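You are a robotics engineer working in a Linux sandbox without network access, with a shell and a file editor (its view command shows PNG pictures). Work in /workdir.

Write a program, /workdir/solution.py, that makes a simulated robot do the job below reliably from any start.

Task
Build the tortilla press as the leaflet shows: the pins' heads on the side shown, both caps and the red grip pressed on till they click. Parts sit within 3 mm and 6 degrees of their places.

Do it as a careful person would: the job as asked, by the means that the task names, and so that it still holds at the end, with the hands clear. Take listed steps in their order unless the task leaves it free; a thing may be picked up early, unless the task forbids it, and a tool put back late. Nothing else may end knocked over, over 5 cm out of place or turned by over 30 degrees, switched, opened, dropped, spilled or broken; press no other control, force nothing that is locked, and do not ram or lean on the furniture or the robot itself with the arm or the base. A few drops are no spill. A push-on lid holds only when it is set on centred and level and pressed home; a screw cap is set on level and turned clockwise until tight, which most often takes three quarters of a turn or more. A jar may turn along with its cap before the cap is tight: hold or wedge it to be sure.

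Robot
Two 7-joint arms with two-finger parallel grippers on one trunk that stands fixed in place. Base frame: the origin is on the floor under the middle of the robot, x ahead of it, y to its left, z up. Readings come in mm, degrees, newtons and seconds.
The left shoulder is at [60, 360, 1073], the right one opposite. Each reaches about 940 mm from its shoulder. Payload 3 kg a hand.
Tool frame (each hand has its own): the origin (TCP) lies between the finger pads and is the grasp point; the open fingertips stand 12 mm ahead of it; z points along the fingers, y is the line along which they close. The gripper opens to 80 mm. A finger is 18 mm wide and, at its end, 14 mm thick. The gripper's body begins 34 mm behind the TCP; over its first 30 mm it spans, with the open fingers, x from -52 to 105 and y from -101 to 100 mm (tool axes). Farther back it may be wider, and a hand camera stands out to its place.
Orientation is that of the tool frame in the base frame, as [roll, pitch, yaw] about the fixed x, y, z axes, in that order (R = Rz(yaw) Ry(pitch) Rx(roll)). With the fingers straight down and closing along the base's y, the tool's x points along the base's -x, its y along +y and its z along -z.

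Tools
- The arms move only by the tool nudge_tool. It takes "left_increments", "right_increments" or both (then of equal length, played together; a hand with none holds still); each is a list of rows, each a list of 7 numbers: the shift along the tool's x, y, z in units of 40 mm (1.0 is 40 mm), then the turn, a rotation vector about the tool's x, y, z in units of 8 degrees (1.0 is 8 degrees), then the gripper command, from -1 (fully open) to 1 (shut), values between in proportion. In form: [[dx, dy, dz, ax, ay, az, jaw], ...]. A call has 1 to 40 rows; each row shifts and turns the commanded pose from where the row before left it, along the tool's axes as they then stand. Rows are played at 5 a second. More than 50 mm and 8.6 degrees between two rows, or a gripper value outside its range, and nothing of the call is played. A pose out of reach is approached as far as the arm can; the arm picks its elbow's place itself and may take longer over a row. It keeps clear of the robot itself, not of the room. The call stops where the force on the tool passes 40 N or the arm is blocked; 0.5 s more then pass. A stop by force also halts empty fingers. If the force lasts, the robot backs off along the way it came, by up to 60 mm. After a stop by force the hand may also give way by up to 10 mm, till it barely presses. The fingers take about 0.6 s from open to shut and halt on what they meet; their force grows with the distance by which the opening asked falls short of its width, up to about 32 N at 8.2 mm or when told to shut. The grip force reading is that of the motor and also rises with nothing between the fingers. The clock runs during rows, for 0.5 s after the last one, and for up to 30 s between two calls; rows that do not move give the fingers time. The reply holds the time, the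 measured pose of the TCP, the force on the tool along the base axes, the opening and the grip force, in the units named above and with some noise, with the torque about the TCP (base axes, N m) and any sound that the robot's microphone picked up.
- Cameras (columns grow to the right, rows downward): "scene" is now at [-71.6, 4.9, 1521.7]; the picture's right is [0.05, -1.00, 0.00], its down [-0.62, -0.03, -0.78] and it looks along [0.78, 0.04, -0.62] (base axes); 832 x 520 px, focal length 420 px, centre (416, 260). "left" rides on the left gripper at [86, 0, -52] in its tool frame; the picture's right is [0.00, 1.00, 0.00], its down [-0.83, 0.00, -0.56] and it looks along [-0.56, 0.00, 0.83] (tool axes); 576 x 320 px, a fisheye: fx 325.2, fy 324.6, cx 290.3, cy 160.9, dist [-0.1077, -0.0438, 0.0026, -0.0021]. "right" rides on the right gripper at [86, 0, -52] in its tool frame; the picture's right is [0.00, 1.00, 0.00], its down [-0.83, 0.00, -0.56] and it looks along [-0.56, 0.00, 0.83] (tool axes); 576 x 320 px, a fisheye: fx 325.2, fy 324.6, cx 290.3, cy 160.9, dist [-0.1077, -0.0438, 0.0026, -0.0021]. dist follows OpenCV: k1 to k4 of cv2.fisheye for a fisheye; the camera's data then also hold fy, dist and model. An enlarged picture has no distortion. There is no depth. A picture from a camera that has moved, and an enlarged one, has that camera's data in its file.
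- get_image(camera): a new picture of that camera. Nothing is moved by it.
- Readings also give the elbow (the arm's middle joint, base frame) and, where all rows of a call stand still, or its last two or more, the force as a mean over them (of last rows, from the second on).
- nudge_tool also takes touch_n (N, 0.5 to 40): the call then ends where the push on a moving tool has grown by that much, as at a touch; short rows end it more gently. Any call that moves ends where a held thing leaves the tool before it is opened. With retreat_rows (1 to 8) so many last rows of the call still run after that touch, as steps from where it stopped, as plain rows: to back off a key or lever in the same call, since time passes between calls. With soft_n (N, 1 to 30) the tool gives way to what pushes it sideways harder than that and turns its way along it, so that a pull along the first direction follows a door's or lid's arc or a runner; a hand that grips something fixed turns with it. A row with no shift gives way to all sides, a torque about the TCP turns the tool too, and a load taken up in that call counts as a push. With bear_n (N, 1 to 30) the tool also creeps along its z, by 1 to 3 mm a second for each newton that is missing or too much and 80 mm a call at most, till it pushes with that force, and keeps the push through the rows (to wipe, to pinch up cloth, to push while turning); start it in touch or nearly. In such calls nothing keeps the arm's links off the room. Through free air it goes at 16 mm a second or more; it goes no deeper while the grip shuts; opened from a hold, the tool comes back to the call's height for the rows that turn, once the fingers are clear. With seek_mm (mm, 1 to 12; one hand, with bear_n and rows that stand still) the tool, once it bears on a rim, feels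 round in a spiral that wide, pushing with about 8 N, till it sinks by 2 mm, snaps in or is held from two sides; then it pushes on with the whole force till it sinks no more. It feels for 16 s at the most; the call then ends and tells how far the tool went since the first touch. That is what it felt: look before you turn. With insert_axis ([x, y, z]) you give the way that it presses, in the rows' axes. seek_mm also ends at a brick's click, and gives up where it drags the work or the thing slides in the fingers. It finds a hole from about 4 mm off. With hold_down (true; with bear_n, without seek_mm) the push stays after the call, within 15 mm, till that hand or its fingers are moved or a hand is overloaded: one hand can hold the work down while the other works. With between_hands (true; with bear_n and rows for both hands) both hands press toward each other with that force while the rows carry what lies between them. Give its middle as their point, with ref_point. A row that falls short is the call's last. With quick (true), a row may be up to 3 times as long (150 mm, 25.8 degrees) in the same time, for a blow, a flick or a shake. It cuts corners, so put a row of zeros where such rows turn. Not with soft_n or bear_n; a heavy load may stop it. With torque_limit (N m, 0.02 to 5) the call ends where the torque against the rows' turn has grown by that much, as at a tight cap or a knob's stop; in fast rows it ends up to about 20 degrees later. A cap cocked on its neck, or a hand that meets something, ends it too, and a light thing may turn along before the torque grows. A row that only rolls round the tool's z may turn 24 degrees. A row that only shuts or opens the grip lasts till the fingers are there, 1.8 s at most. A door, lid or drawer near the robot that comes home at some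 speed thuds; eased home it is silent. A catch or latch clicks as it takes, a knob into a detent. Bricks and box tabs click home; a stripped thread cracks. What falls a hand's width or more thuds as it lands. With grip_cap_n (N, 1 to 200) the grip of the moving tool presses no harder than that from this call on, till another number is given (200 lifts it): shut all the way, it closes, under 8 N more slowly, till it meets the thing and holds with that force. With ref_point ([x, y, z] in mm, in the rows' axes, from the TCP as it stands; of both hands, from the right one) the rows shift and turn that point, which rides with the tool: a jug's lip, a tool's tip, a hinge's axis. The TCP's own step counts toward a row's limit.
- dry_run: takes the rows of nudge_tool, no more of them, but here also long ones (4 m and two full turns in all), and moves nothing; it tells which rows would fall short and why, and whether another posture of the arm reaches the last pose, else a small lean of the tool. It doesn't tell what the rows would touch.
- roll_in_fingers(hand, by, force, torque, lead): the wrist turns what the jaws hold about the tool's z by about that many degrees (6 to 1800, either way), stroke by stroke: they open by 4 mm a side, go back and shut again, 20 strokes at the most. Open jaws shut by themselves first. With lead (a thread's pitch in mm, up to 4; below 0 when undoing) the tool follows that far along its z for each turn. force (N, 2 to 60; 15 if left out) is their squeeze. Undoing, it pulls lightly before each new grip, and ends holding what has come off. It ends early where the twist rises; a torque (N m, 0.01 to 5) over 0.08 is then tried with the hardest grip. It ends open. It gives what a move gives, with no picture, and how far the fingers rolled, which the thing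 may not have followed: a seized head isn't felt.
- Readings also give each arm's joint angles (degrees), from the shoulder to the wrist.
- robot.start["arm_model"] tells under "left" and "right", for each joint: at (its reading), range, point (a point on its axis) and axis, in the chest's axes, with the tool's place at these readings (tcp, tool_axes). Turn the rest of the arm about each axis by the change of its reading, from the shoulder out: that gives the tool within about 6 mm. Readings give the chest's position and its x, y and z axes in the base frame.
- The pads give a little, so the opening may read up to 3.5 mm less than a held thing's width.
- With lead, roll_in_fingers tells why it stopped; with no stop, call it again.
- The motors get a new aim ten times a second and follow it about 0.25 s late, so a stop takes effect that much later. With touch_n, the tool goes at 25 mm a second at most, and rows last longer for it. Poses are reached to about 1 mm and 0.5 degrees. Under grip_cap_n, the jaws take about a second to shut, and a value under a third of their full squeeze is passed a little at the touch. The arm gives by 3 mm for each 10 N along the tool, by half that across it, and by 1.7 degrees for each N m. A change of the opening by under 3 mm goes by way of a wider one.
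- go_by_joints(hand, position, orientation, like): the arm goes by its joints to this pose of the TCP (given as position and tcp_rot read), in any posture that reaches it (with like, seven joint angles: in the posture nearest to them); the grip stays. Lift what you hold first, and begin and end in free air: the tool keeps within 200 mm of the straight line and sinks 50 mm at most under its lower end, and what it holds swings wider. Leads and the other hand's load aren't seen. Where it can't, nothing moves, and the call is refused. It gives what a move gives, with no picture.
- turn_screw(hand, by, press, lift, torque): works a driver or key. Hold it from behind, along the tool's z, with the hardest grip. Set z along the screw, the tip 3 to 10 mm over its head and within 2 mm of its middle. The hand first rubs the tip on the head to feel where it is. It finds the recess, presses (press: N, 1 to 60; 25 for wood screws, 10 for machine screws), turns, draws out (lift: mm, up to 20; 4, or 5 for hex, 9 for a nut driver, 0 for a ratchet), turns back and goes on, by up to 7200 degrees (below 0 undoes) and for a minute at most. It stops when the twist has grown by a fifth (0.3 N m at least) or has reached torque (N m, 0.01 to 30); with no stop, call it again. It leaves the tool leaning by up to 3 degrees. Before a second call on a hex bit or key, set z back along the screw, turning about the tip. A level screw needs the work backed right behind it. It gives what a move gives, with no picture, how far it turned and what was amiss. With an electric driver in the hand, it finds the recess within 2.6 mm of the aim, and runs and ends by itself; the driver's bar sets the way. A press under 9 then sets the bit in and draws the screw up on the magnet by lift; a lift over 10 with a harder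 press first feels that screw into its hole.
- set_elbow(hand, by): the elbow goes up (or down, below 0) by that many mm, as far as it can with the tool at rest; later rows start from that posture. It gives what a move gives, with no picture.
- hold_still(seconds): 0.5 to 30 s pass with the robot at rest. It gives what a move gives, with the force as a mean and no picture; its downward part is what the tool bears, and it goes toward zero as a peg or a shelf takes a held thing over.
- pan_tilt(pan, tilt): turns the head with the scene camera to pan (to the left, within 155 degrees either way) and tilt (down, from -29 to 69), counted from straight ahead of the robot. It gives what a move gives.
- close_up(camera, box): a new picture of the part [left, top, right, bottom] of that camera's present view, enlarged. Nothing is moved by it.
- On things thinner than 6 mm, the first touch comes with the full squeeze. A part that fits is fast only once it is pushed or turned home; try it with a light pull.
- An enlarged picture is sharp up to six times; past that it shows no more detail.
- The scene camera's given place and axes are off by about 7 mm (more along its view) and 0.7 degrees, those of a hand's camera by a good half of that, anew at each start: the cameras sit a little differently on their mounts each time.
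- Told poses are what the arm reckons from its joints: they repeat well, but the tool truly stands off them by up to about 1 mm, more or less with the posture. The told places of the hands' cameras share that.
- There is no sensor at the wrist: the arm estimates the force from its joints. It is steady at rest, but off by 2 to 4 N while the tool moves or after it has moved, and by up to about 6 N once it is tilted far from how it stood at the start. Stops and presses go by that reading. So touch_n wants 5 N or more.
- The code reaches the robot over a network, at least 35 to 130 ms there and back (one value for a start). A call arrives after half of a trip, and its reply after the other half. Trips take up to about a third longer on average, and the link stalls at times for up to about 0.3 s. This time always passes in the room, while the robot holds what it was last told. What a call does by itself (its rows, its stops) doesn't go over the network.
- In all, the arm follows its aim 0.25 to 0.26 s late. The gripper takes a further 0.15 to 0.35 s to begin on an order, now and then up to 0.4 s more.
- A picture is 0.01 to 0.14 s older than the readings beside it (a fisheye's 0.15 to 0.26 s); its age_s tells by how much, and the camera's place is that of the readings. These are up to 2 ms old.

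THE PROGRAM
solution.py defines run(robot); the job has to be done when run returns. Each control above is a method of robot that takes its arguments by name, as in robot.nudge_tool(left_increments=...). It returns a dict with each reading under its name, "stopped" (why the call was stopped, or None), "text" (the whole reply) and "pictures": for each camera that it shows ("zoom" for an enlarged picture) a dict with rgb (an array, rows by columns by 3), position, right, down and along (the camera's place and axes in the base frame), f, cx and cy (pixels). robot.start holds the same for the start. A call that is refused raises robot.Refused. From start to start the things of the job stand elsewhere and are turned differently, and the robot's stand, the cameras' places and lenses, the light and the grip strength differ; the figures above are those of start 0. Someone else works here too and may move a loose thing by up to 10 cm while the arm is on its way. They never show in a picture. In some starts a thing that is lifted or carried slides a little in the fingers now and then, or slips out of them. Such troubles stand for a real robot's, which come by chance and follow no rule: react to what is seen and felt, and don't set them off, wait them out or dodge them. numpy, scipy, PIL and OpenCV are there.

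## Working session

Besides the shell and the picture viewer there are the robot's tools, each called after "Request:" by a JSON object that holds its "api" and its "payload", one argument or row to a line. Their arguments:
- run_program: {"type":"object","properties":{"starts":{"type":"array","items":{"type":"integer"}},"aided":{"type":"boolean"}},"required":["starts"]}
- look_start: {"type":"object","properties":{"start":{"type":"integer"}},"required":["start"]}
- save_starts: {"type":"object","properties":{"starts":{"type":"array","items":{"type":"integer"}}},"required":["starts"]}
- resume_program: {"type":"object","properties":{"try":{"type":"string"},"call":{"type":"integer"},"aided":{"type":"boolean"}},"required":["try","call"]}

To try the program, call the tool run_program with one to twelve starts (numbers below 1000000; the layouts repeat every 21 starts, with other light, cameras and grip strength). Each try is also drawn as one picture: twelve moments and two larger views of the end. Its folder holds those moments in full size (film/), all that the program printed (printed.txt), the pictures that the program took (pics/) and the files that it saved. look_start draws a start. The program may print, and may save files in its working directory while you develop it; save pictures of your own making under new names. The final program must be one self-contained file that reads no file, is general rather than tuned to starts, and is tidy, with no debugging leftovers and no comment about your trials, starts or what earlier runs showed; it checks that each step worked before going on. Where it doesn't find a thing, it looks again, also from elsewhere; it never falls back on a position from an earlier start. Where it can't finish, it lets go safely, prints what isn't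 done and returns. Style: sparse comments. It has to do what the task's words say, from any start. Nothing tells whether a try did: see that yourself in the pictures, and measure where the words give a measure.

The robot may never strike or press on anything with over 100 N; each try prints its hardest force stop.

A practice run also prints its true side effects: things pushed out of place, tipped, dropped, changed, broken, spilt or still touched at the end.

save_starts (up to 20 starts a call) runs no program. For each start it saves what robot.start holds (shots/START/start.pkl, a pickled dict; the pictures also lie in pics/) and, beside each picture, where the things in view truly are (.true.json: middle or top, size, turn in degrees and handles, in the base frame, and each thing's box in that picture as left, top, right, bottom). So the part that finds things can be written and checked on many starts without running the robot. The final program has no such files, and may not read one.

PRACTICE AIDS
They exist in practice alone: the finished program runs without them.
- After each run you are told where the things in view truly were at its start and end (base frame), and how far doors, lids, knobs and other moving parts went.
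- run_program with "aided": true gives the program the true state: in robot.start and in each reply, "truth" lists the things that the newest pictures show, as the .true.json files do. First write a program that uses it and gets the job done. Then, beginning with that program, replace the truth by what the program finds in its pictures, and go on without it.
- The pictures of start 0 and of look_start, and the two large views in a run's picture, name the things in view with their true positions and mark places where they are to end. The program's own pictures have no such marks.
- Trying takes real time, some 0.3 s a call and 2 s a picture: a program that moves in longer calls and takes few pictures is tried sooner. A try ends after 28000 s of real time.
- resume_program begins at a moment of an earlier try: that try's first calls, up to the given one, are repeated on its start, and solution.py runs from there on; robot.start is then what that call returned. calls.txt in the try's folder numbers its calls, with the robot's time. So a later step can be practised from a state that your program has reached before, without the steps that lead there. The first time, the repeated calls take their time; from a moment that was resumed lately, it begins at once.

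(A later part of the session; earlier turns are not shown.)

Request:
{"api": "resume_program", "payload": {
  "try": "011_start10",
  "call": 47,
  "aided": true
}}

```text
start 10: the program ran to its end; ended at 260 s after 102 calls; force stops 0; side effects: press pin1 is still touched; press cap1 is still touched; picture: runs/012_start10/film.png
truly, at the start (base frame, mm): press base middle [760.0, 12.0, 970.0], turned -1.0 degrees; top plate middle [642.0, 262.0, 940.0], turned 11.0 degrees; pressure block middle [595.0, 560.0, 930.0], turned 10.0 degrees; press lever middle [738.0, -133.0, 926.0], turned 179.0 degrees; pivot pin middle [734.0, -286.0, 930.0], turned 52.0 degrees; pivot pin middle [778.0, -320.0, 930.0], turned 52.0 degrees; lever grip middle [586.0, -199.0, 929.0], turned -167.0 degrees; pin cap middle [622.0, -255.0, 924.0], turned -34.0 degrees; pin cap middle [561.0, -321.0, 924.0], turned 13.0 degrees; pin rest middle [748.0, -314.0, 923.0], turned -128.0 degrees; tortilla press leaflet middle [879.0, 360.0, 1048.0], turned -90.0 degrees
truly, at the end (base frame, mm): press base middle [636.0, 56.0, 970.0], turned -2.0 degrees; top plate middle [619.0, 56.0, 973.0], turned -3.0 degrees; pressure block middle [595.0, 560.0, 930.0], turned 10.0 degrees; press lever middle [738.0, -133.0, 926.0], turned 179.0 degrees; pivot pin middle [734.0, -286.0, 930.0], turned -72.0 degrees; pivot pin middle [527.0, 58.0, 978.0], turned -2.0 degrees; lever grip middle [586.0, -199.0, 929.0], turned -167.0 degrees; pin cap middle [622.0, -255.0, 924.0], turned -34.0 degrees; pin cap middle [529.0, 117.0, 978.0], turned -1.0 degrees; wrap drawer middle [685.0, -124.0, 756.0], slid to 0.0 (shut 0.0, open 357.0); pin rest middle [748.0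, -314.0, 923.0], turned -128.0 degrees; tortilla press leaflet middle [879.0, 360.0, 1048.0], turned -90.0 degrees
truly, parts that move: wrap drawer slides from 0 (shut) to 357 (open) mm: 0 at the start, 0 to 0 on the way, 0 at the end; baking tool drawer slides from 0 (shut) to 357 (open) mm: 0 at the start, 0 to 0 on the way, 0 at the end
27.5 106.4 982.9] F[ 1.3  8.1 -1.9] w21.0 r [524.3  -6.7 982.7] F[-0.5 -8.8 -1. ] w0.0 
[134 239s]   nudge 1  l [527.7 106.4 982.7] F[ 0.8 11.1 -0.4] w21.0 r [524.5  -6.6 982.7] F[ -1.1 -11.3  -1.3] w0.0 
[135 240s]   nudge 1  l [527.6 106.5 982.7] F[ 0.4 12.7 -0.2] w21.0 r [524.5  -6.6 982.7] F[ -2.2 -13.9  -0.9] w0.0 
[136 241s]   nudge 1  l [528.  106.3 982.9] F[ 0.2 13.4 -1. ] w21.0 r [524.6  -6.5 982.7] F[ -2.3 -15.9  -1.1] w0.0 
[137 241s]   nudge 1  l [528.3 105.4 982.6] F[-0.3 14.5 -0.5] w21.0 r [524.6  -6.5 982.8] F[ -2.2 -15.7  -0.9] w0.0 
[138 242s]   nudge 1  l [527.8 105.1 983.1] F[ 0.8 15.1 -0.8] w21.0 r [524.7  -6.  982.7] F[ -2.8 -17.1  -0.8] w0.0 
[139 243s]   nudge 1  l [527.8 105.1 983.1] F[ 0.8 15.1 -0.9] w21.0 r [524.7  -6.  982.7] F[ -2.9 -17.2  -1.1] w0.0 
[140 244s]   nudge 1  l [528.2 104.3 982.9] F[ 1.2 15.7 -1. ] w21.3 r [524.7  -5.9 982.7] F[ -2.5 -16.4  -1.1] w0.0 
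[141 244s]   nudge 1  l [528.  104.1 983.1] F[ 1.2 15.6 -0.9] w21.0 r [524.7  -5.9 982.7] F[ -2.8 -16.9  -0.7] w0.0 
[142 245s]   nudge 1  l [528.3 103.4 983.3] F[ 0.2 16.8 -0.8] w21.0 r [524.6  -5.9 982.6] F[ -2.6 -17.2  -0.8] w0.0 
[143 249s]   nudge 1  l [528.3 103.4 983.3] F[ 1.4 19.1  0.8] w21.0 r [524.6  -5.8 982.6] F[ -2.5 -17.9  -1.4] w0.0 
[144 250s]   nudge 1  l [528.3 103.4 983.2] F[ 1.1 21.4 -0.9] w21.0 r [524.6  -5.8 982.7] F[ -2.7 -17.3  -1.3] w0.0 
[145 252s]   nudge 1  l [528.3 103.4 983.2] F[ 1.  21.3 -0.7] w21.0 r [524.7  -5.8 982.7] F[ -2.6 -17.2  -1.2] w0.0 
[146 254s]   nudge 1  l [528.3 103.3 983.2] F[ 0.5 23.7 -0.2] w21.0 r [524.7  -5.9 982.7] F[ -2.6 -17.5  -1.2] w0.0 
[147 257s]   nudge 1  l [528.1 102.9 983.4] F[-0.5 25.2 -0.1] w21.0 r [524.7  -6.3 982.9] F[ -2.1 -18.2  -2. ] w0.0 
[148 257s]   nudge 1  l [528.  102.9 983.4] F[ 2.8 15.5 -2. ] w21.0 r [524.4  -6.5 983.1] F[ 0.6 -8.6 -1.4] w0.0 
[149 260s]   nudge 10  l [528.1 116.9 983.6] F[ 1.2 -2.1 -0.9] w21.0  heard: pop
[149 260s] SETBACK the cap did not click
Traceback (most recent call last):
  File "solution.py", line 1650, in run
    try: J.build()
         ~~~~~~~^^
  File "solution.py", line 1537, in build
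    self.step(seat)
    ~~~~~~~~~^^^^^^
  File "solution.py", line 1639, in step
    return _step(self, seat)
  File "solution.py", line 1531, in step
    return self.fit_cap(seat)
           ~~~~~~~~~~~~^^^^^^
  File "solution.py", line 1498, in fit_cap
    raise Setback('the cap did not click')
<run_path>.Setback: the cap did not click

[149 260s] END ['plate', 'low pin'] cpu 3
```

```bash
cd /workdir; cut -c1-200 runs/012_start10/printed.txt | sed -n '18,90p'
```

```text
[62 107s]   match pin 0.77 [ 2.7 -2.3 -0. ] [-1.3 -2.4 -1.9]
[62 107s]    -> [ 777.8 -321.3  930.2] 51.9 err [-0.4 -1.5  0.2] yaw -0 tilt 90
[63 109s] inspect right pin 5
[64 109s]   match pin 0.85 [0.3 0.1 0.5] [ 0.1 -0.1 -0. ]
[64 109s]    -> [ 778.1 -321.2  930.7] 51.9 err [-0.1 -1.5  0.7] yaw -0 tilt 90
[67 115s]   nudge 11 {'touch_n': 8} r [ 751.4 -355.2  935.2] F[-0.4  1.  -0.1] w33.3 
[68 116s]   nudge 1 {'grip_cap_n': 12} r [ 751.8 -355.3  936. ] F[-0.4  2.1  0.6] w21.3 
[69 117s]   nudge 3 {'grip_cap_n': 200} r [ 751.8 -355.2  934.8] F[0.  1.4 0.9] w21.0 
[70 119s]    holds pin w 21.0 [-41.3   0.   12.7] joints [  3.2  28.3  -5.2  98.   16.   47.9 -63.2]
[70 119s] insert right low pin
[71 127s] sight right low pin
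[72 127s]   fit refit base [72] 0.78 moved [0.2 3.6 0.6] [-0.  -0.1 -0. ]
[73 127s]   fit sight base [73] 0.79 moved [ 4.3  1.2 -0.2] [ 0.2 -0.2 -0.2]
[73 127s]   fit look_in_hand pin [72, 73] 0.80 moved [-0.6  0.3  0.6] [-0.2  0.  -0.4]
[73 127s]    in base [-96.2   2.4  -1.6] r[-8.6  0.   0.8] err [ 0.3 -0.3  0.7] yaw 0 tilt 90 | base err [-0.4  3.8  0.1] yaw 0 tilt 0
[74 128s] sight right low pin
[75 128s]   fit refit base [75] 0.83 moved [ 0.2 -0.5 -0. ] [-0. -0.  0.]
[76 128s]   fit sight base [76] 0.80 moved [ 3.7  1.3 -0.2] [ 0.2 -0.2 -0.2]
[76 128s]   fit look_in_hand pin [75, 76] 0.87 moved [ 0.3 -0.  -0.2] [ 0.2  0.  -0. ]
[76 128s]    in base [-83.7   0.1   0.6] r[-8.2 -0.2 -0.1] err [ 0.1 -0.4 -0.1] yaw -2 tilt 90 | base err [-0.3  3.3  0.1] yaw 0 tilt 0
[77 137s]   nudge 40 {'touch_n': 8} r [524.5 -10.4 983.1] F[-2.3 -1.4 -1.4] w21.0 
[78 141s]   nudge 17 {'touch_n': 8} r [525.2  12.6 983.2] F[ 0.9 -1.3  0. ] w21.0 
[78 141s] let_go right base 70
[80 145s] check right pin low pin
[81 145s]   fit refit base [81] 0.75 moved [ 0.1 -2.5 -0.6] [ 0. -0. -0.]
[81 145s]   fit refit pin [81] 0.98 moved [-0.7 -0.2 -1.1] [ 0.  -6.8 -0.3]
[81 145s]    error [1.5 0.4] [-0.2 -1.5  0.3] err [-0.5 -1.5  0.8] yaw -0 tilt 90 | base err [-0.2  0.8 -0.5] yaw 0 tilt 0
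[81 145s] STEP low cap cpu 2
[81 145s] pick right cap
[82 151s] inspect right cap 14
[83 151s]   match cap 0.84 [0.3 0.6 0.3] [ 0.  -0.  -0.5]
[83 151s]   match cap 0.65 [0.3 0.6 0.2] [-0.  -0.  -0.6]
[83 151s]    -> [ 560.3 -321.3  925.1] -76.2 err [-0.7 -0.3  1.1] yaw 1 tilt 90
[84 154s] inspect right cap 5
[85 154s]   match cap 0.91 [-0.1  0.4 -0.2] [ 0.2  0.  -0.1]
[85 154s]    -> [ 560.2 -320.9  925. ] -76.2 err [-0.8  0.1  1. ] yaw 1 tilt 90
[88 159s]   nudge 11 {'touch_n': 8} r [ 559.3 -317.3  929.4] F[1.6 1.6 2.3] w37.5 
[89 160s]   nudge 1 {'grip_cap_n': 12} r [ 559.2 -317.3  929.4] F[1.4 1.9 1.5] w21.3 
[90 162s]   nudge 3 {'grip_cap_n': 200} r [ 559.2 -317.3  929.4] F[1.4 1.8 1.5] w21.0 
[91 164s]    holds cap w 21.0 [-2.7 -0.   5.1] joints [  1.9   1.7   5.6 136.3 -18.1  41.9  97.2]
[91 164s] put_down right
[92 164s]   fit look_in_hand cap [92] 0.98 moved [ 0.1 -0.  -0.1] [-0. -0.  0.]
[94 173s]   nudge 15 {'touch_n': 6} r [567.4 -77.6 929.7] F[0.6 1.  0.8] w21.0 
[94 173s] let_go right
[96 177s] pick left cap
[98 185s] inspect left cap 14
[99 185s]   match cap 0.78 [-0.8 -0.6  0.1] [-0.2  0.2  0.2]
[99 185s]   match cap 0.64 [-0.8 -0.5  0. ] [-0.1  0.1  0.2]
[99 185s]    -> [569.2 -75.6 925.1] 45.2 err [-0.8 -0.6  1.1] yaw 1 tilt 90
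[100 187s] inspect left cap 5
[101 187s]   match cap 0.90 [ 0.5  0.5 -0. ] [-0.1  0.1  0. ]
[101 187s]    -> [569.7 -75.1 925.1] 45.2 err [-0.3 -0.1  1.1] yaw 1 tilt 90
[104 192s]   nudge 11 {'touch_n': 8} l [566.3 -78.8 929.6] F[ 1.7 -0.9 -0.4] w38.1 
[107 196s]   nudge 1 {'grip_cap_n': 12} l [566.5 -77.4 929.8] F[ 1.1 -1.1 -0.9] w21.3 
[108 197s]   nudge 3 {'grip_cap_n': 200} l [566.5 -77.4 929.8] F[ 1.1 -1.1 -0.8] w21.0 
[109 199s]    holds cap w 21.0 [-2.8  0.   5.4] joints [ 21.4  30.5  25.9  97.  -29.4  58.4 105.6]
[110 208s] steady right 0
[112 212s]   fit refit base [112] 0.75 moved [ 0.6 -0.1  0.5] [-0.   0.  -0.7]
[115 219s]   nudge 15 {'touch_n': 8} r [522.8 -14.7 984.1] F[ 0.1  0.2 -0.4] w0.0 
[116 223s]   nudge 20 {'touch_n': 6} r [523.3  -5.9 982.8] F[ 1.6 -1.9  0.7] w0.0 stopped in row 18 (right hand): the force on the tool changed by as mu stopped in row 18 (right hand): the force on th
[117 225s] sight left low cap
[118 225s]   fit refit base [118] 0.77 moved [-0.2  0.1  0.6] [ 0.  -0.1  0.6]
[119 225s]   fit sight base [119] 0.67 moved [ 1.3  1.7 -0.1] [ 0.  -0.2 -0.3]
[119 225s]   fit look_in_hand cap [118, 119] 0.67 moved [ 0.4 -0.1 -0.4] [ 0.1  0.4 -0. ]
[119 225s]    in base [-27.2   1.3  -0.2] r[ 8.1  0.2 -0.6] err [-0.5  0.9  0.9] yaw 2 tilt 90 | base err [0.1 0.8 0.6] yaw 0 tilt 0
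[120 226s] press
[121 230s]   nudge 16 {'touch_n': 6} l [528.1 111.4 982.3] F[ 0.7  0.7 -0.6] w21.0 
[122 230s]   nudge 1  l [528.3 110.8 982.5] F[ 0.8  0.3 -0.8] w21.0 r [523.5  -5.9 982.7] F[ 1.  -1.5  0.1] w0.0 
[123 231s]   nudge 1  l [528.3 110.8 982.4] F[ 0.7  0.1 -0.5] w21.0 r [523.4  -5.9 982.8] F[ 0.8 -1.5  0.2] w0.0 
[124 232s]   nudge 1  l [528.4 109.6 982.1] F[ 1.   0.4 -0.5] w21.0 r [523.4  -5.9 982.8] F[ 0.5 -1.1  0.1] w0.0 
[125 232s]   nudge 1  l [527.9 108.7 982.3] F[ 1.1  0.3 -1.3] w21.0 r [523.6  -5.9 982.7] F[ 0.6 -1.2 -0.4] w0.0 
[126 233s]   nudge 1  l [527.9 108.8 982.5] F[ 1.1  0.2 -1.1] w21.0 r [523.5  -5.9 982.8] F[ 0.3 -1.2  0.1] w0.0 
[127 234s]   nudge 1  l [528.1 108.2 982.5] F[ 0.7  2.1 -0.9] w21.0 r [523.5  -6.3 982.7] F[ 0.2 -2.2  0.3] w0.0 
```

View /workdir/runs/012_start10/film.png

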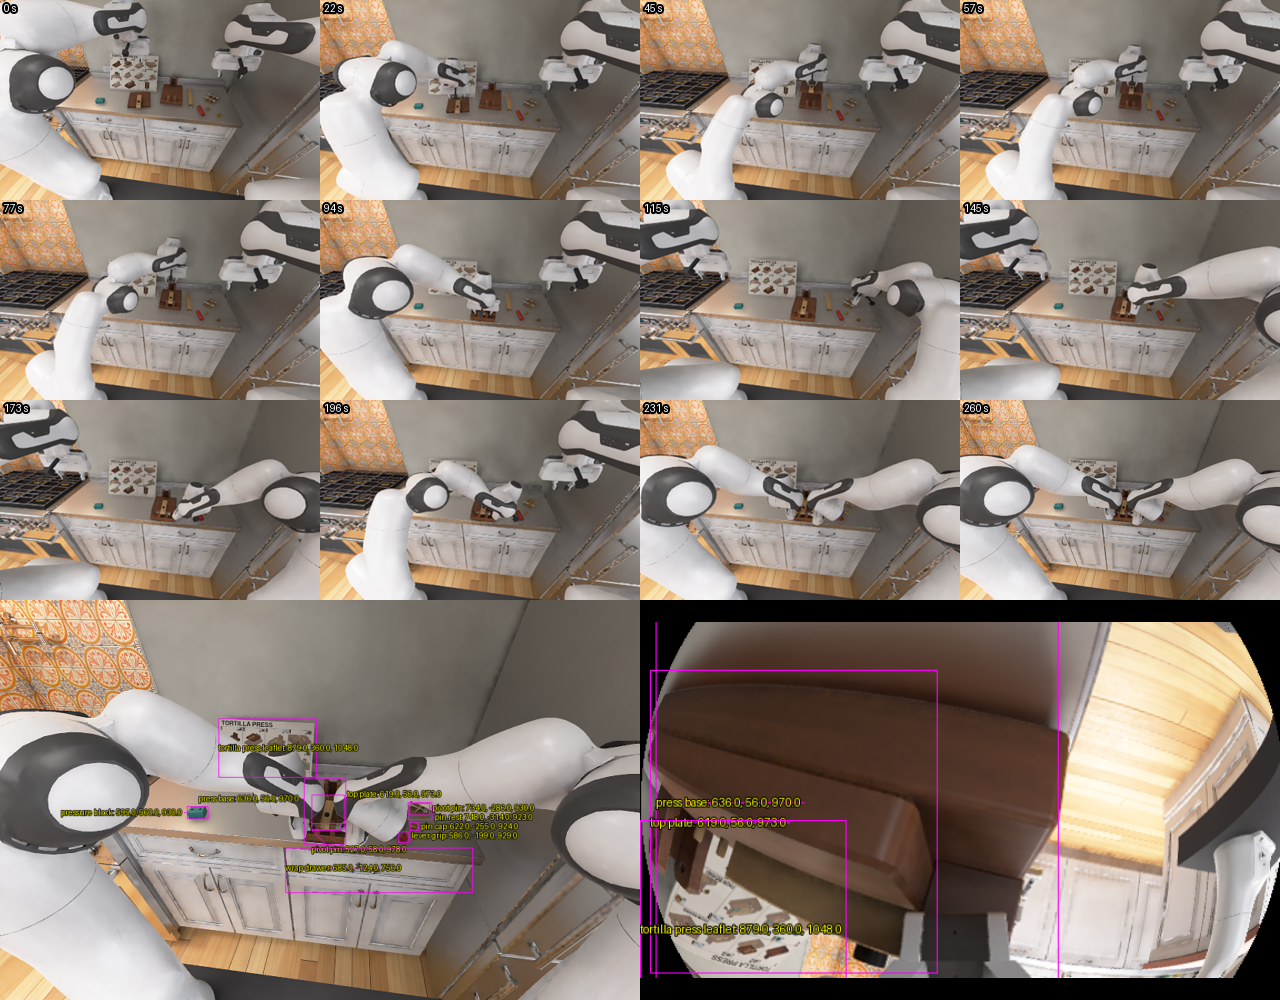

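```bash
cd /workdir && ls && wc -l src/*.py && cat src/f_job.py
```

```text
build.py
cache
dbg.py
dev.cfg
dev.py
fake.py
h1.py
k1.py
lib0.py
m1.pkl
m1.py
m2.pkl
m2.py
m3.pkl
m3.py
meas.py
mont.py
pics
runs
shots
solution.py
src
start0
t1.py
t2.py
t3.py
t4.py
tile.py
vf.py
  294 src/a_shapes.py
  206 src/b_vision.py
  154 src/c_room.py
  226 src/d_arm.py
  268 src/e_plan.py
  395 src/f_job.py
 1543 total


# ---------------------------------------------------------------- looking at parts and moving them about

class Worker:
    def __init__(self, robot):
        self.body, self.room = Body(robot), Room()
        self.plan, self.base = Planner(self.room), self.room.base
        self.left, self.right = self.body.arms

    def travel(self, arm, goal):
        self.body.follow(arm, self.plan.way(arm, goal, 22 if arm.load else 36))
        self.check_load(arm)

    def check_load(self, arm):
        if arm.load and arm.opening < 0.7 * arm.width - 2:
            thing, arm.load = arm.load, None
            thing.attach(None)
            raise Setback(f'the {thing.kind} is not in the hand')

    def park(self, arm):
        goal = PARKING[arm.sign]
        if apart(arm.pose, goal)[0] > 20:
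            self.travel(arm, goal)
        joints = arm.posture(goal)[0]
        if abs(joints - arm.joints).max() > 35 and not arm.load:
            self.body.call('go_by_joints', hand=arm.side, position=goal[:3, 3].tolist(), like=joints.tolist(),
                           orientation=Rotation.from_matrix(goal[:3, :3]).as_euler('xyz', degrees=True).tolist())

    def first_look(self):
        body, room = self.body, self.room
        for arm in body.arms:
            arm.asked = 80
        body.play({arm: arm.leg(arm.pose, PARKING[arm.sign], 36) for arm in body.arms}, 1)
        body.call('pan_tilt', pan=7, tilt=36)
        for arm in body.arms:
            body.calibrate(arm)
        shot = body.panorama(750)
        room.find_counter(shot)
        for thing in (room.leaflet, self.base):
            room.find(shot, thing, 10)
            if thing.local is None:
                raise Setback(f'the {thing.kind} is not in view')
        seen = self.base.pose
        self.base.pose = level(*seen[:2, 3], room.top, yaw_of(seen))
        self.locate_base(self.left if seen[1, 3] > 0 else self.right, 25, 3)
        room.top = self.base.pose[2, 3]
        body.scene_error = room.register(shot, seen)
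        shot.pose, room.leaflet.local = shot.pose @ body.scene_error, None
        room.find_counter(shot)
        room.survey(shot)

    def overview(self):
        for arm in self.body.arms:
            self.park(arm)
        self.room.survey(self.body.panorama(self.room.front + 230))

    def inspect(self, arm, thing, reach, slack=0.7):
        """Finds a loose thing near where it was, with the camera of a hand."""
        T = thing.pose
        shot = self.body.shoot(arm, apply(T, thing.shape.corners + np.sign(thing.shape.corners) * reach))
        guesses = [T, turned(T, Z * 180)] if thing.kind in ('cap', 'grip') and reach > 8 else [T]
        T, merit = max((self.room.match(shot, thing, g, reach, reach, slack) for g in guesses), key=lambda m: m[1])
        if merit < 0.5:
            raise Setback(f'the {thing.kind} is not where it was')
        thing.pose = T
        return shot

    def locate_base(self, arm, reach=12, slack=0.7):
        self.park(self.body.other(arm))
        goal = self.plan.viewpoint(arm, apply(self.base.pose, Z * 45), 260)
        if goal is None:
            raise Setback('the base is out of reach')
        self.travel(arm, goal)
        return self.inspect(arm, self.base, reach, slack)

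    def refit(self, shot, thing, sigmas, reach=2.5):
        """Adjusts the pose of a thing of the press in a picture that may show only a part of it."""
        T, support = fit([shot], thing.shape, thing.pose, sigmas, reach, self.base.pose[:3, :3],
                         cover=self.room.cover(thing))
        if support > 0.5:
            thing.pose = T
        return support > 0.5

    def pick(self, arm, thing, usable):
        body = self.body

        def choose():
            if grasp := self.plan.grasp(arm, thing, usable):
                return grasp
            raise Setback(f'there is no way to take the {thing.kind}')

        self.park(body.other(arm))
        arm.asked = 80
        grasp = choose()
        for distance, reach in ((grasp.back, 14), (grasp.back * 0.4, 5)):
            self.travel(arm, self.plan.within_reach(arm, backed(grasp.tool, distance)))
            self.inspect(arm, thing, reach)
            grasp = choose()
        body.set_jaws(arm, grasp.opening)
        if apart(arm.pose, backed(grasp.tool, 26))[0] > 8:
            self.travel(arm, backed(grasp.tool, 26))
        body.trim(arm, backed(grasp.tool, 26), 0.9)
        if body.feel(arm, grasp.tool, 8, 3):
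            raise Setback(f'the fingers met something on their way to the {thing.kind}')
        body.trim(arm, grasp.tool, 0.9)
        body.shut(arm)
        if not grasp.width - 6 < arm.opening < grasp.width + 2.5:
            raise Setback(f'the fingers did not close on the {thing.kind}')
        thing.attach(arm)
        thing.local = shifted(thing.local, -Y * apply(thing.local, apply(inv(grasp.held), np.zeros(3)))[1])
        arm.load, arm.width = thing, grasp.width
        body.go(arm, shifted(arm.pose, Z * 22), 6)
        self.check_load(arm)

    def let_go(self, arm, carrier=None, back=60):
        if thing := arm.load:
            thing.attach(carrier)
        arm.load = None
        self.body.set_jaws(arm, min(80, arm.opening + 12))
        self.body.go(arm, self.plan.within_reach(arm, backed(arm.pose, back)), 10)

    def put_down(self, arm, places):
        thing = arm.load
        self.look_in_hand(arm, [self.body.shoot(arm, apply(thing.pose, thing.shape.corners))])
        for place in places:
            tool = self.plan.setting_down(arm, thing, thing.local, arm.width, place)
            if tool is not None:
                self.travel(arm, shifted(tool, Z * 14))
                self.body.feel(arm, shifted(tool, -Z * 1.5), 6, 1.2)
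                self.let_go(arm, back=40)
                thing.pose = place
                return
        raise Setback(f'there is no place to put the {thing.kind} down')

    def look_in_hand(self, arm, shots):
        """Finds how the part lies between the fingers."""
        thing = arm.load
        T, support = fit(shots, thing.shape, thing.pose, (2, 0.4, 1.5, 1.5, 1, 0.4), 2, arm.pose[:3, :3],
                         pivot=arm.pose[:3, 3], cover=self.room.cover(thing))
        if support < 0.45:
            raise Setback(f'the {thing.kind} is not seen in the hand')
        thing.pose = T

    def slide_base(self, yaw, wanted_y):
        """Drags the base by a pair of its posts to the front of the counter."""
        body, base = self.body, self.base
        for _ in range(5):
            paths = list(itertools.islice(self.plan.slides(yaw, wanted_y), 3))
            if paths and np.all(np.array(apart(paths[0][-1], base.pose)) < (14, 6)):
                return
            drags = [(self.plan.drag(body.arms, path), len(path)) for path in paths]
            if not any(path for (_, _, path), _ in drags):
                raise Setback('there is no way to slide the base')
            (arm, hold, path), _ = max(drags, key=lambda d: len(d[0][2]) / d[1])
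            self.park(body.other(arm))
            arm.asked = 80
            self.travel(arm, backed(base.pose @ hold, 75))
            self.inspect(arm, base, 10)
            body.trim(arm, backed(base.pose @ hold, 50), 1)
            if body.feel(arm, base.pose @ hold, 8):
                raise Setback('the fingers met something on their way to the base')
            body.shut(arm)
            if not 60 < arm.opening < 70:
                raise Setback('the fingers did not close on the base')
            stopped = body.play({arm: [T @ hold for T in path]}, 2)
            T = arm.pose @ inv(hold)
            base.pose = level(*T[:2, 3], base.pose[2, 3], yaw_of(T))
            self.let_go(arm)
            if stopped:
                raise Setback('the base met something')
            self.locate_base(arm, 25)


# ---------------------------------------------------------------- the job

class Builder(Worker):
    def __init__(self, robot):
        super().__init__(robot)
        self.fitted = {}

    def fetch(self, arms, seat):
        """Gets a part for a seat into one of these hands; one that is out of their reach is brought nearer first."""
        kind = seat.split()[-1]
        parts = [t for t in self.room.known(*self.fitted.values()) if t.kind == kind]
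        if not parts:
            raise Setback(f'no {kind} is in view')

        def usable(arm, thing):
            return lambda g: self.plan.seating(arm, thing, g.held, g.width, seat) is not None

        for arm, thing in itertools.product(arms, parts):
            if self.plan.grasp(arm, thing, usable(arm, thing)):
                self.pick(arm, thing, usable(arm, thing))
                return arm
        for arm, giver, thing in itertools.product(arms, (self.right, self.left), parts):
            if (place := self.plan.relay(giver, arm, thing, usable(arm, thing))) is not None:
                self.pick(giver, thing, lambda g: self.plan.setting_down(giver, thing, g.held, g.width, place) is not None)
                self.put_down(giver, [place])
                self.pick(arm, thing, usable(arm, thing))
                return arm
        raise Setback(f'there is no way to bring the {kind} to its place')

    def footing(self, seat):
        """The pose of the base as the part that this seat is on has it."""
        under = {'block': 'plate', 'grip': 'lever'}.get(seat)
        if under is None:
            return self.base.pose
        T = self.fitted[under].pose
        flips = [np.eye(3)] + FLIPS.get(under, [])
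        return max((T @ frame(R=flip) @ inv(SEATS[under][0]) for flip in flips), key=lambda T: T[2, 2])

    def sight(self, arm, seat):
        """Measures the held part against the press, from the hand and from the head."""
        thing, base = arm.load, self.base
        home = base.pose @ SEATS[seat][0]
        around = np.vstack([apply(thing.pose, thing.shape.corners), home[:3, 3] + grid(*[[-60, 60]] * 3)])
        near = self.body.shoot(arm, around)
        if thing.kind != 'plate':
            self.refit(near, base, (1.5, 1.5, 0.6, 0.1, 0.1, 0.3))
        if under := {'block': 'plate', 'grip': 'lever'}.get(seat):
            self.refit(near, self.fitted[under], (0.7, 1.5, 0.3, 0.1, 0.1, 0.8))
        far = self.body.shoot_scene(np.vstack([around, apply(base.pose, base.shape.corners)]))
        T, support = fit([far], base.shape, base.pose, (3, 3, 0.3, 0.1, 0.1, 0.2), 3, far.pose[:3, :3],
                         cover=self.room.cover(base))
        if support < 0.45 or apart(T, base.pose)[0] > 6:
            raise Setback('the base is not where it was')
        far.pose = base.pose @ inv(T) @ far.pose
        self.look_in_hand(arm, [near, far])

    def line_up(self, arm, seat):
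        """Brings the held part in line with its seat; gives the hand's pose at home and the way in."""
        thing, (_, way, distance) = arm.load, SEATS[seat]
        for look in range(5):
            tool = self.plan.seating(arm, thing, thing.local, arm.width, seat, self.footing(seat))
            if tool is None:
                raise Setback(f'the {thing.kind} is held badly')
            inward = self.footing(seat)[:3, :3] @ way
            staged = shifted(tool, -inward * (distance + (0 if look else 8)))
            error = (staged - arm.pose)[:3, 3]
            settled = look and norm(np.cross(error, inward)) < 1.5 and apart(staged, arm.pose)[1] < 1
            if look == 0:
                self.travel(arm, staged)
            else:
                self.body.trim(arm, staged)
            if settled or look == 4:
                return tool, inward
            self.sight(arm, seat)

    def insert(self, arm, seat):
        """Slides the held part home; where it catches, it is drawn back and tried a little to the side."""
        for offset in ((0, 0), (0, 0), (1.3, 0), (-1.3, 0), (0, 1.3), (0, -1.3)):
            tool, inward = self.line_up(arm, seat)
            start = arm.pose
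            tool = shifted(tool, offset[0] * tool[:3, 1] + offset[1] * np.cross(inward, tool[:3, 1]))
            spare = -2.5 if arm.load.kind == 'pin' else 1.5
            if any(offset):
                self.body.trim(arm, shifted(tool, -inward * SEATS[seat][2]))
            self.body.feel(arm, shifted(tool, inward * spare), 8, 1.5)
            if (tool - arm.pose)[:3, 3] @ inward < (7 if arm.load.kind == 'pin' else 2.5):
                return
            self.body.go(arm, start, 5)
        raise Setback(f'the {seat} does not go in')

    def press(self, arm, helper, tool, inward):
        """Pushes the held part on against the other hand, till it clicks."""
        body = self.body
        clicks, idle, post = body.clicks, arm.force, helper.pose
        body.feel(arm, shifted(tool, -inward * 5), 6, 1)
        for _ in range(40):
            short, push = (tool - arm.pose)[:3, 3] @ inward, (idle - arm.force) @ inward
            if body.clicks > clicks or short < -4 or push > 34:
                break
            yielded = np.clip((helper.pose - post)[:3, 3] @ inward, 0, 1)
            if body.play({arm: [shifted(arm.pose, inward * 0.7)], helper: [shifted(helper.pose, -inward * yielded)]}):
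                break
        eased = max(0, (idle - arm.force) @ inward) * 0.15
        body.play({arm: [shifted(arm.pose, -inward * eased)], helper: [shifted(helper.pose, inward * eased)]})
        return body.clicks > clicks

    def steady(self, arm, hold, opening):
        """Brings a hand to a pose on the press, after a look from just before it."""
        arm.asked = 80
        self.travel(arm, backed(self.base.pose @ hold, 60))
        self.refit(self.body.shoot(arm, apply(self.base.pose @ hold, grid(*[[-70, 70]] * 3))), self.base,
                   (2, 2, 0.6, 0.1, 0.1, 0.5))
        self.body.set_jaws(arm, opening)
        self.body.trim(arm, backed(self.base.pose @ hold, 25))
        if self.body.feel(arm, self.base.pose @ hold, 8, 2):
            raise Setback('the fingers met something on their way to the press')

    def check(self, arm, thing, seat):
        """Looks whether a part that has been let go is in its seat."""
        shot = self.body.shoot(arm, apply(thing.pose, thing.shape.corners * 1.2 + np.sign(thing.shape.corners) * 25))
        pose = thing.pose
        self.refit(shot, self.base, (1.5, 1.5, 0.6, 0.1, 0.1, 0.3))
        thing.pose = pose
        spin = 10 * abs(SEATS[seat][1]) if thing.shape.period else np.zeros(3)
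        seen = self.refit(shot, thing, (2, 3, 1.5, *(1.5 + spin)), 3)
        error = self.error(thing, seat)
        if not seen or error[0] > (8 if thing.kind == 'pin' else 3) or error[1] > 5:
            thing.attach(None)
            raise Setback(f'the {seat} is not in its place')
        self.fitted[seat] = thing

    def error(self, thing, seat):
        """How far a part's middle is from its place, and how far it is turned."""
        home, T = SEATS[seat][0], thing.local
        distance = norm(apply(T, thing.shape.centre) - apply(home, thing.shape.centre))
        if thing.shape.period:
            return distance, norm(swing(T[:3, 0], home[:3, 0]))
        return distance, min(apart(T @ frame(R=flip), home)[1] for flip in [np.eye(3)] + FLIPS.get(thing.kind, []))

    def bring_base_round(self):
        """The low posts are to face the robot, with room for the hand beside the lever."""
        beside = [t.pose[1, 3] + 192 for t in self.room.known() if t.kind in ('lever', 'grip')]
        self.slide_base(0, min(max([0, *beside]), 175))

    def fit_plate(self):
        plate, now = self.room.plate, yaw_of(self.base.pose)
        if plate.local is not None and not self.plan.grasp(
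                self.left, plate, lambda g: self.plan.seating(self.left, plate, g.held, g.width, 'plate') is not None):
            self.slide_base(now - wrap(now, 180), self.base.pose[1, 3])
        self.fit_loose([self.left, self.right], 'plate')

    def fit_loose(self, arms, seat):
        if seat == 'plate':
            self.locate_base(arms[0])
        arm = self.fetch(arms, seat)
        thing = arm.load
        self.insert(arm, seat)
        self.let_go(arm, self.base, 130 if thing.shape.radius > 100 else 70)
        self.check(arm, thing, seat)

    def fit_cap(self, seat):
        left, right, body = self.left, self.right, self.body
        cap, pin = self.fetch([left], seat).load, self.fitted[seat.replace('cap', 'pin')]
        self.travel(left, shifted(self.plan.seating(left, cap, cap.local, left.width, seat), self.base.pose[:3, 1] * 50))
        head = apply(SEATS[seat.replace('cap', 'pin')][0], X * -48.5)
        holds = [frame(head - R @ (-8, 0, 11), R) for R in (pointing(-90, 30, lean) for lean in (15, 25, 5))]
        hold = next((h for h in holds if self.plan.fits(right, self.base.pose @ shifted(h, -Y * 14), [0])), None)
        if hold is None:
            raise Setback('the head of the pin is out of reach')
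        self.steady(right, shifted(hold, -Y * 12), 0)
        body.feel(right, self.base.pose @ hold, 6, 0.7)
        pin.local = shifted(pin.local, Y * (SEATS[seat.replace('cap', 'pin')][0] - pin.local)[1, 3])
        clicked = self.press(left, right, *self.line_up(left, seat))
        if not clicked:
            body.go(left, shifted(left.pose, self.base.pose[:3, 1] * 20), 3)
            raise Setback('the cap did not click')
        body.go(right, backed(shifted(right.pose, -self.base.pose[:3, 1] * 8), 40), 6)
        self.let_go(left, self.base, 70)
        self.park(right)
        self.check(left, cap, seat)

    def fit_grip(self):
        left, right, body = self.left, self.right, self.body
        grip = self.fetch([right], 'grip').load
        self.travel(right, shifted(self.plan.seating(right, grip, grip.local, right.width, 'grip'), -self.base.pose[:3, 0] * 60))
        holds = [frame((x, 0, 98), pointing(0, tilt)) for x, tilt in ((45, 10), (35, 0), (25, -10))]
        hold = next((h for h in holds if self.plan.fits(left, self.base.pose @ h, [50])), None)
        if hold is None:
            raise Setback('the lever is out of reach')
        self.steady(left, hold, 50)
        body.shut(left)
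        clicked = self.press(right, left, *self.line_up(right, 'grip'))
        if not clicked:
            body.go(right, shifted(right.pose, -self.base.pose[:3, 0] * 35), 3)
            raise Setback('the grip did not click')
        self.let_go(right, self.base, 70)
        self.let_go(left)
        self.park(left)
        self.check(right, grip, 'grip')

    def step(self, seat):
        if seat == 'plate':
            return self.fit_plate()
        if seat == 'low pin':
            self.bring_base_round()
        if seat == 'grip':
            return self.fit_grip()
        if seat.endswith('cap'):
            return self.fit_cap(seat)
        self.fit_loose({'block': [self.left, self.right], 'lever': [self.right, self.left]}.get(seat, [self.right]), seat)

    def build(self):
        self.first_look()
        for seat in SEATS:
            self.step(seat)
        for arm in self.body.arms:
            self.park(arm)


def run(robot):
    Builder(robot).build()
```

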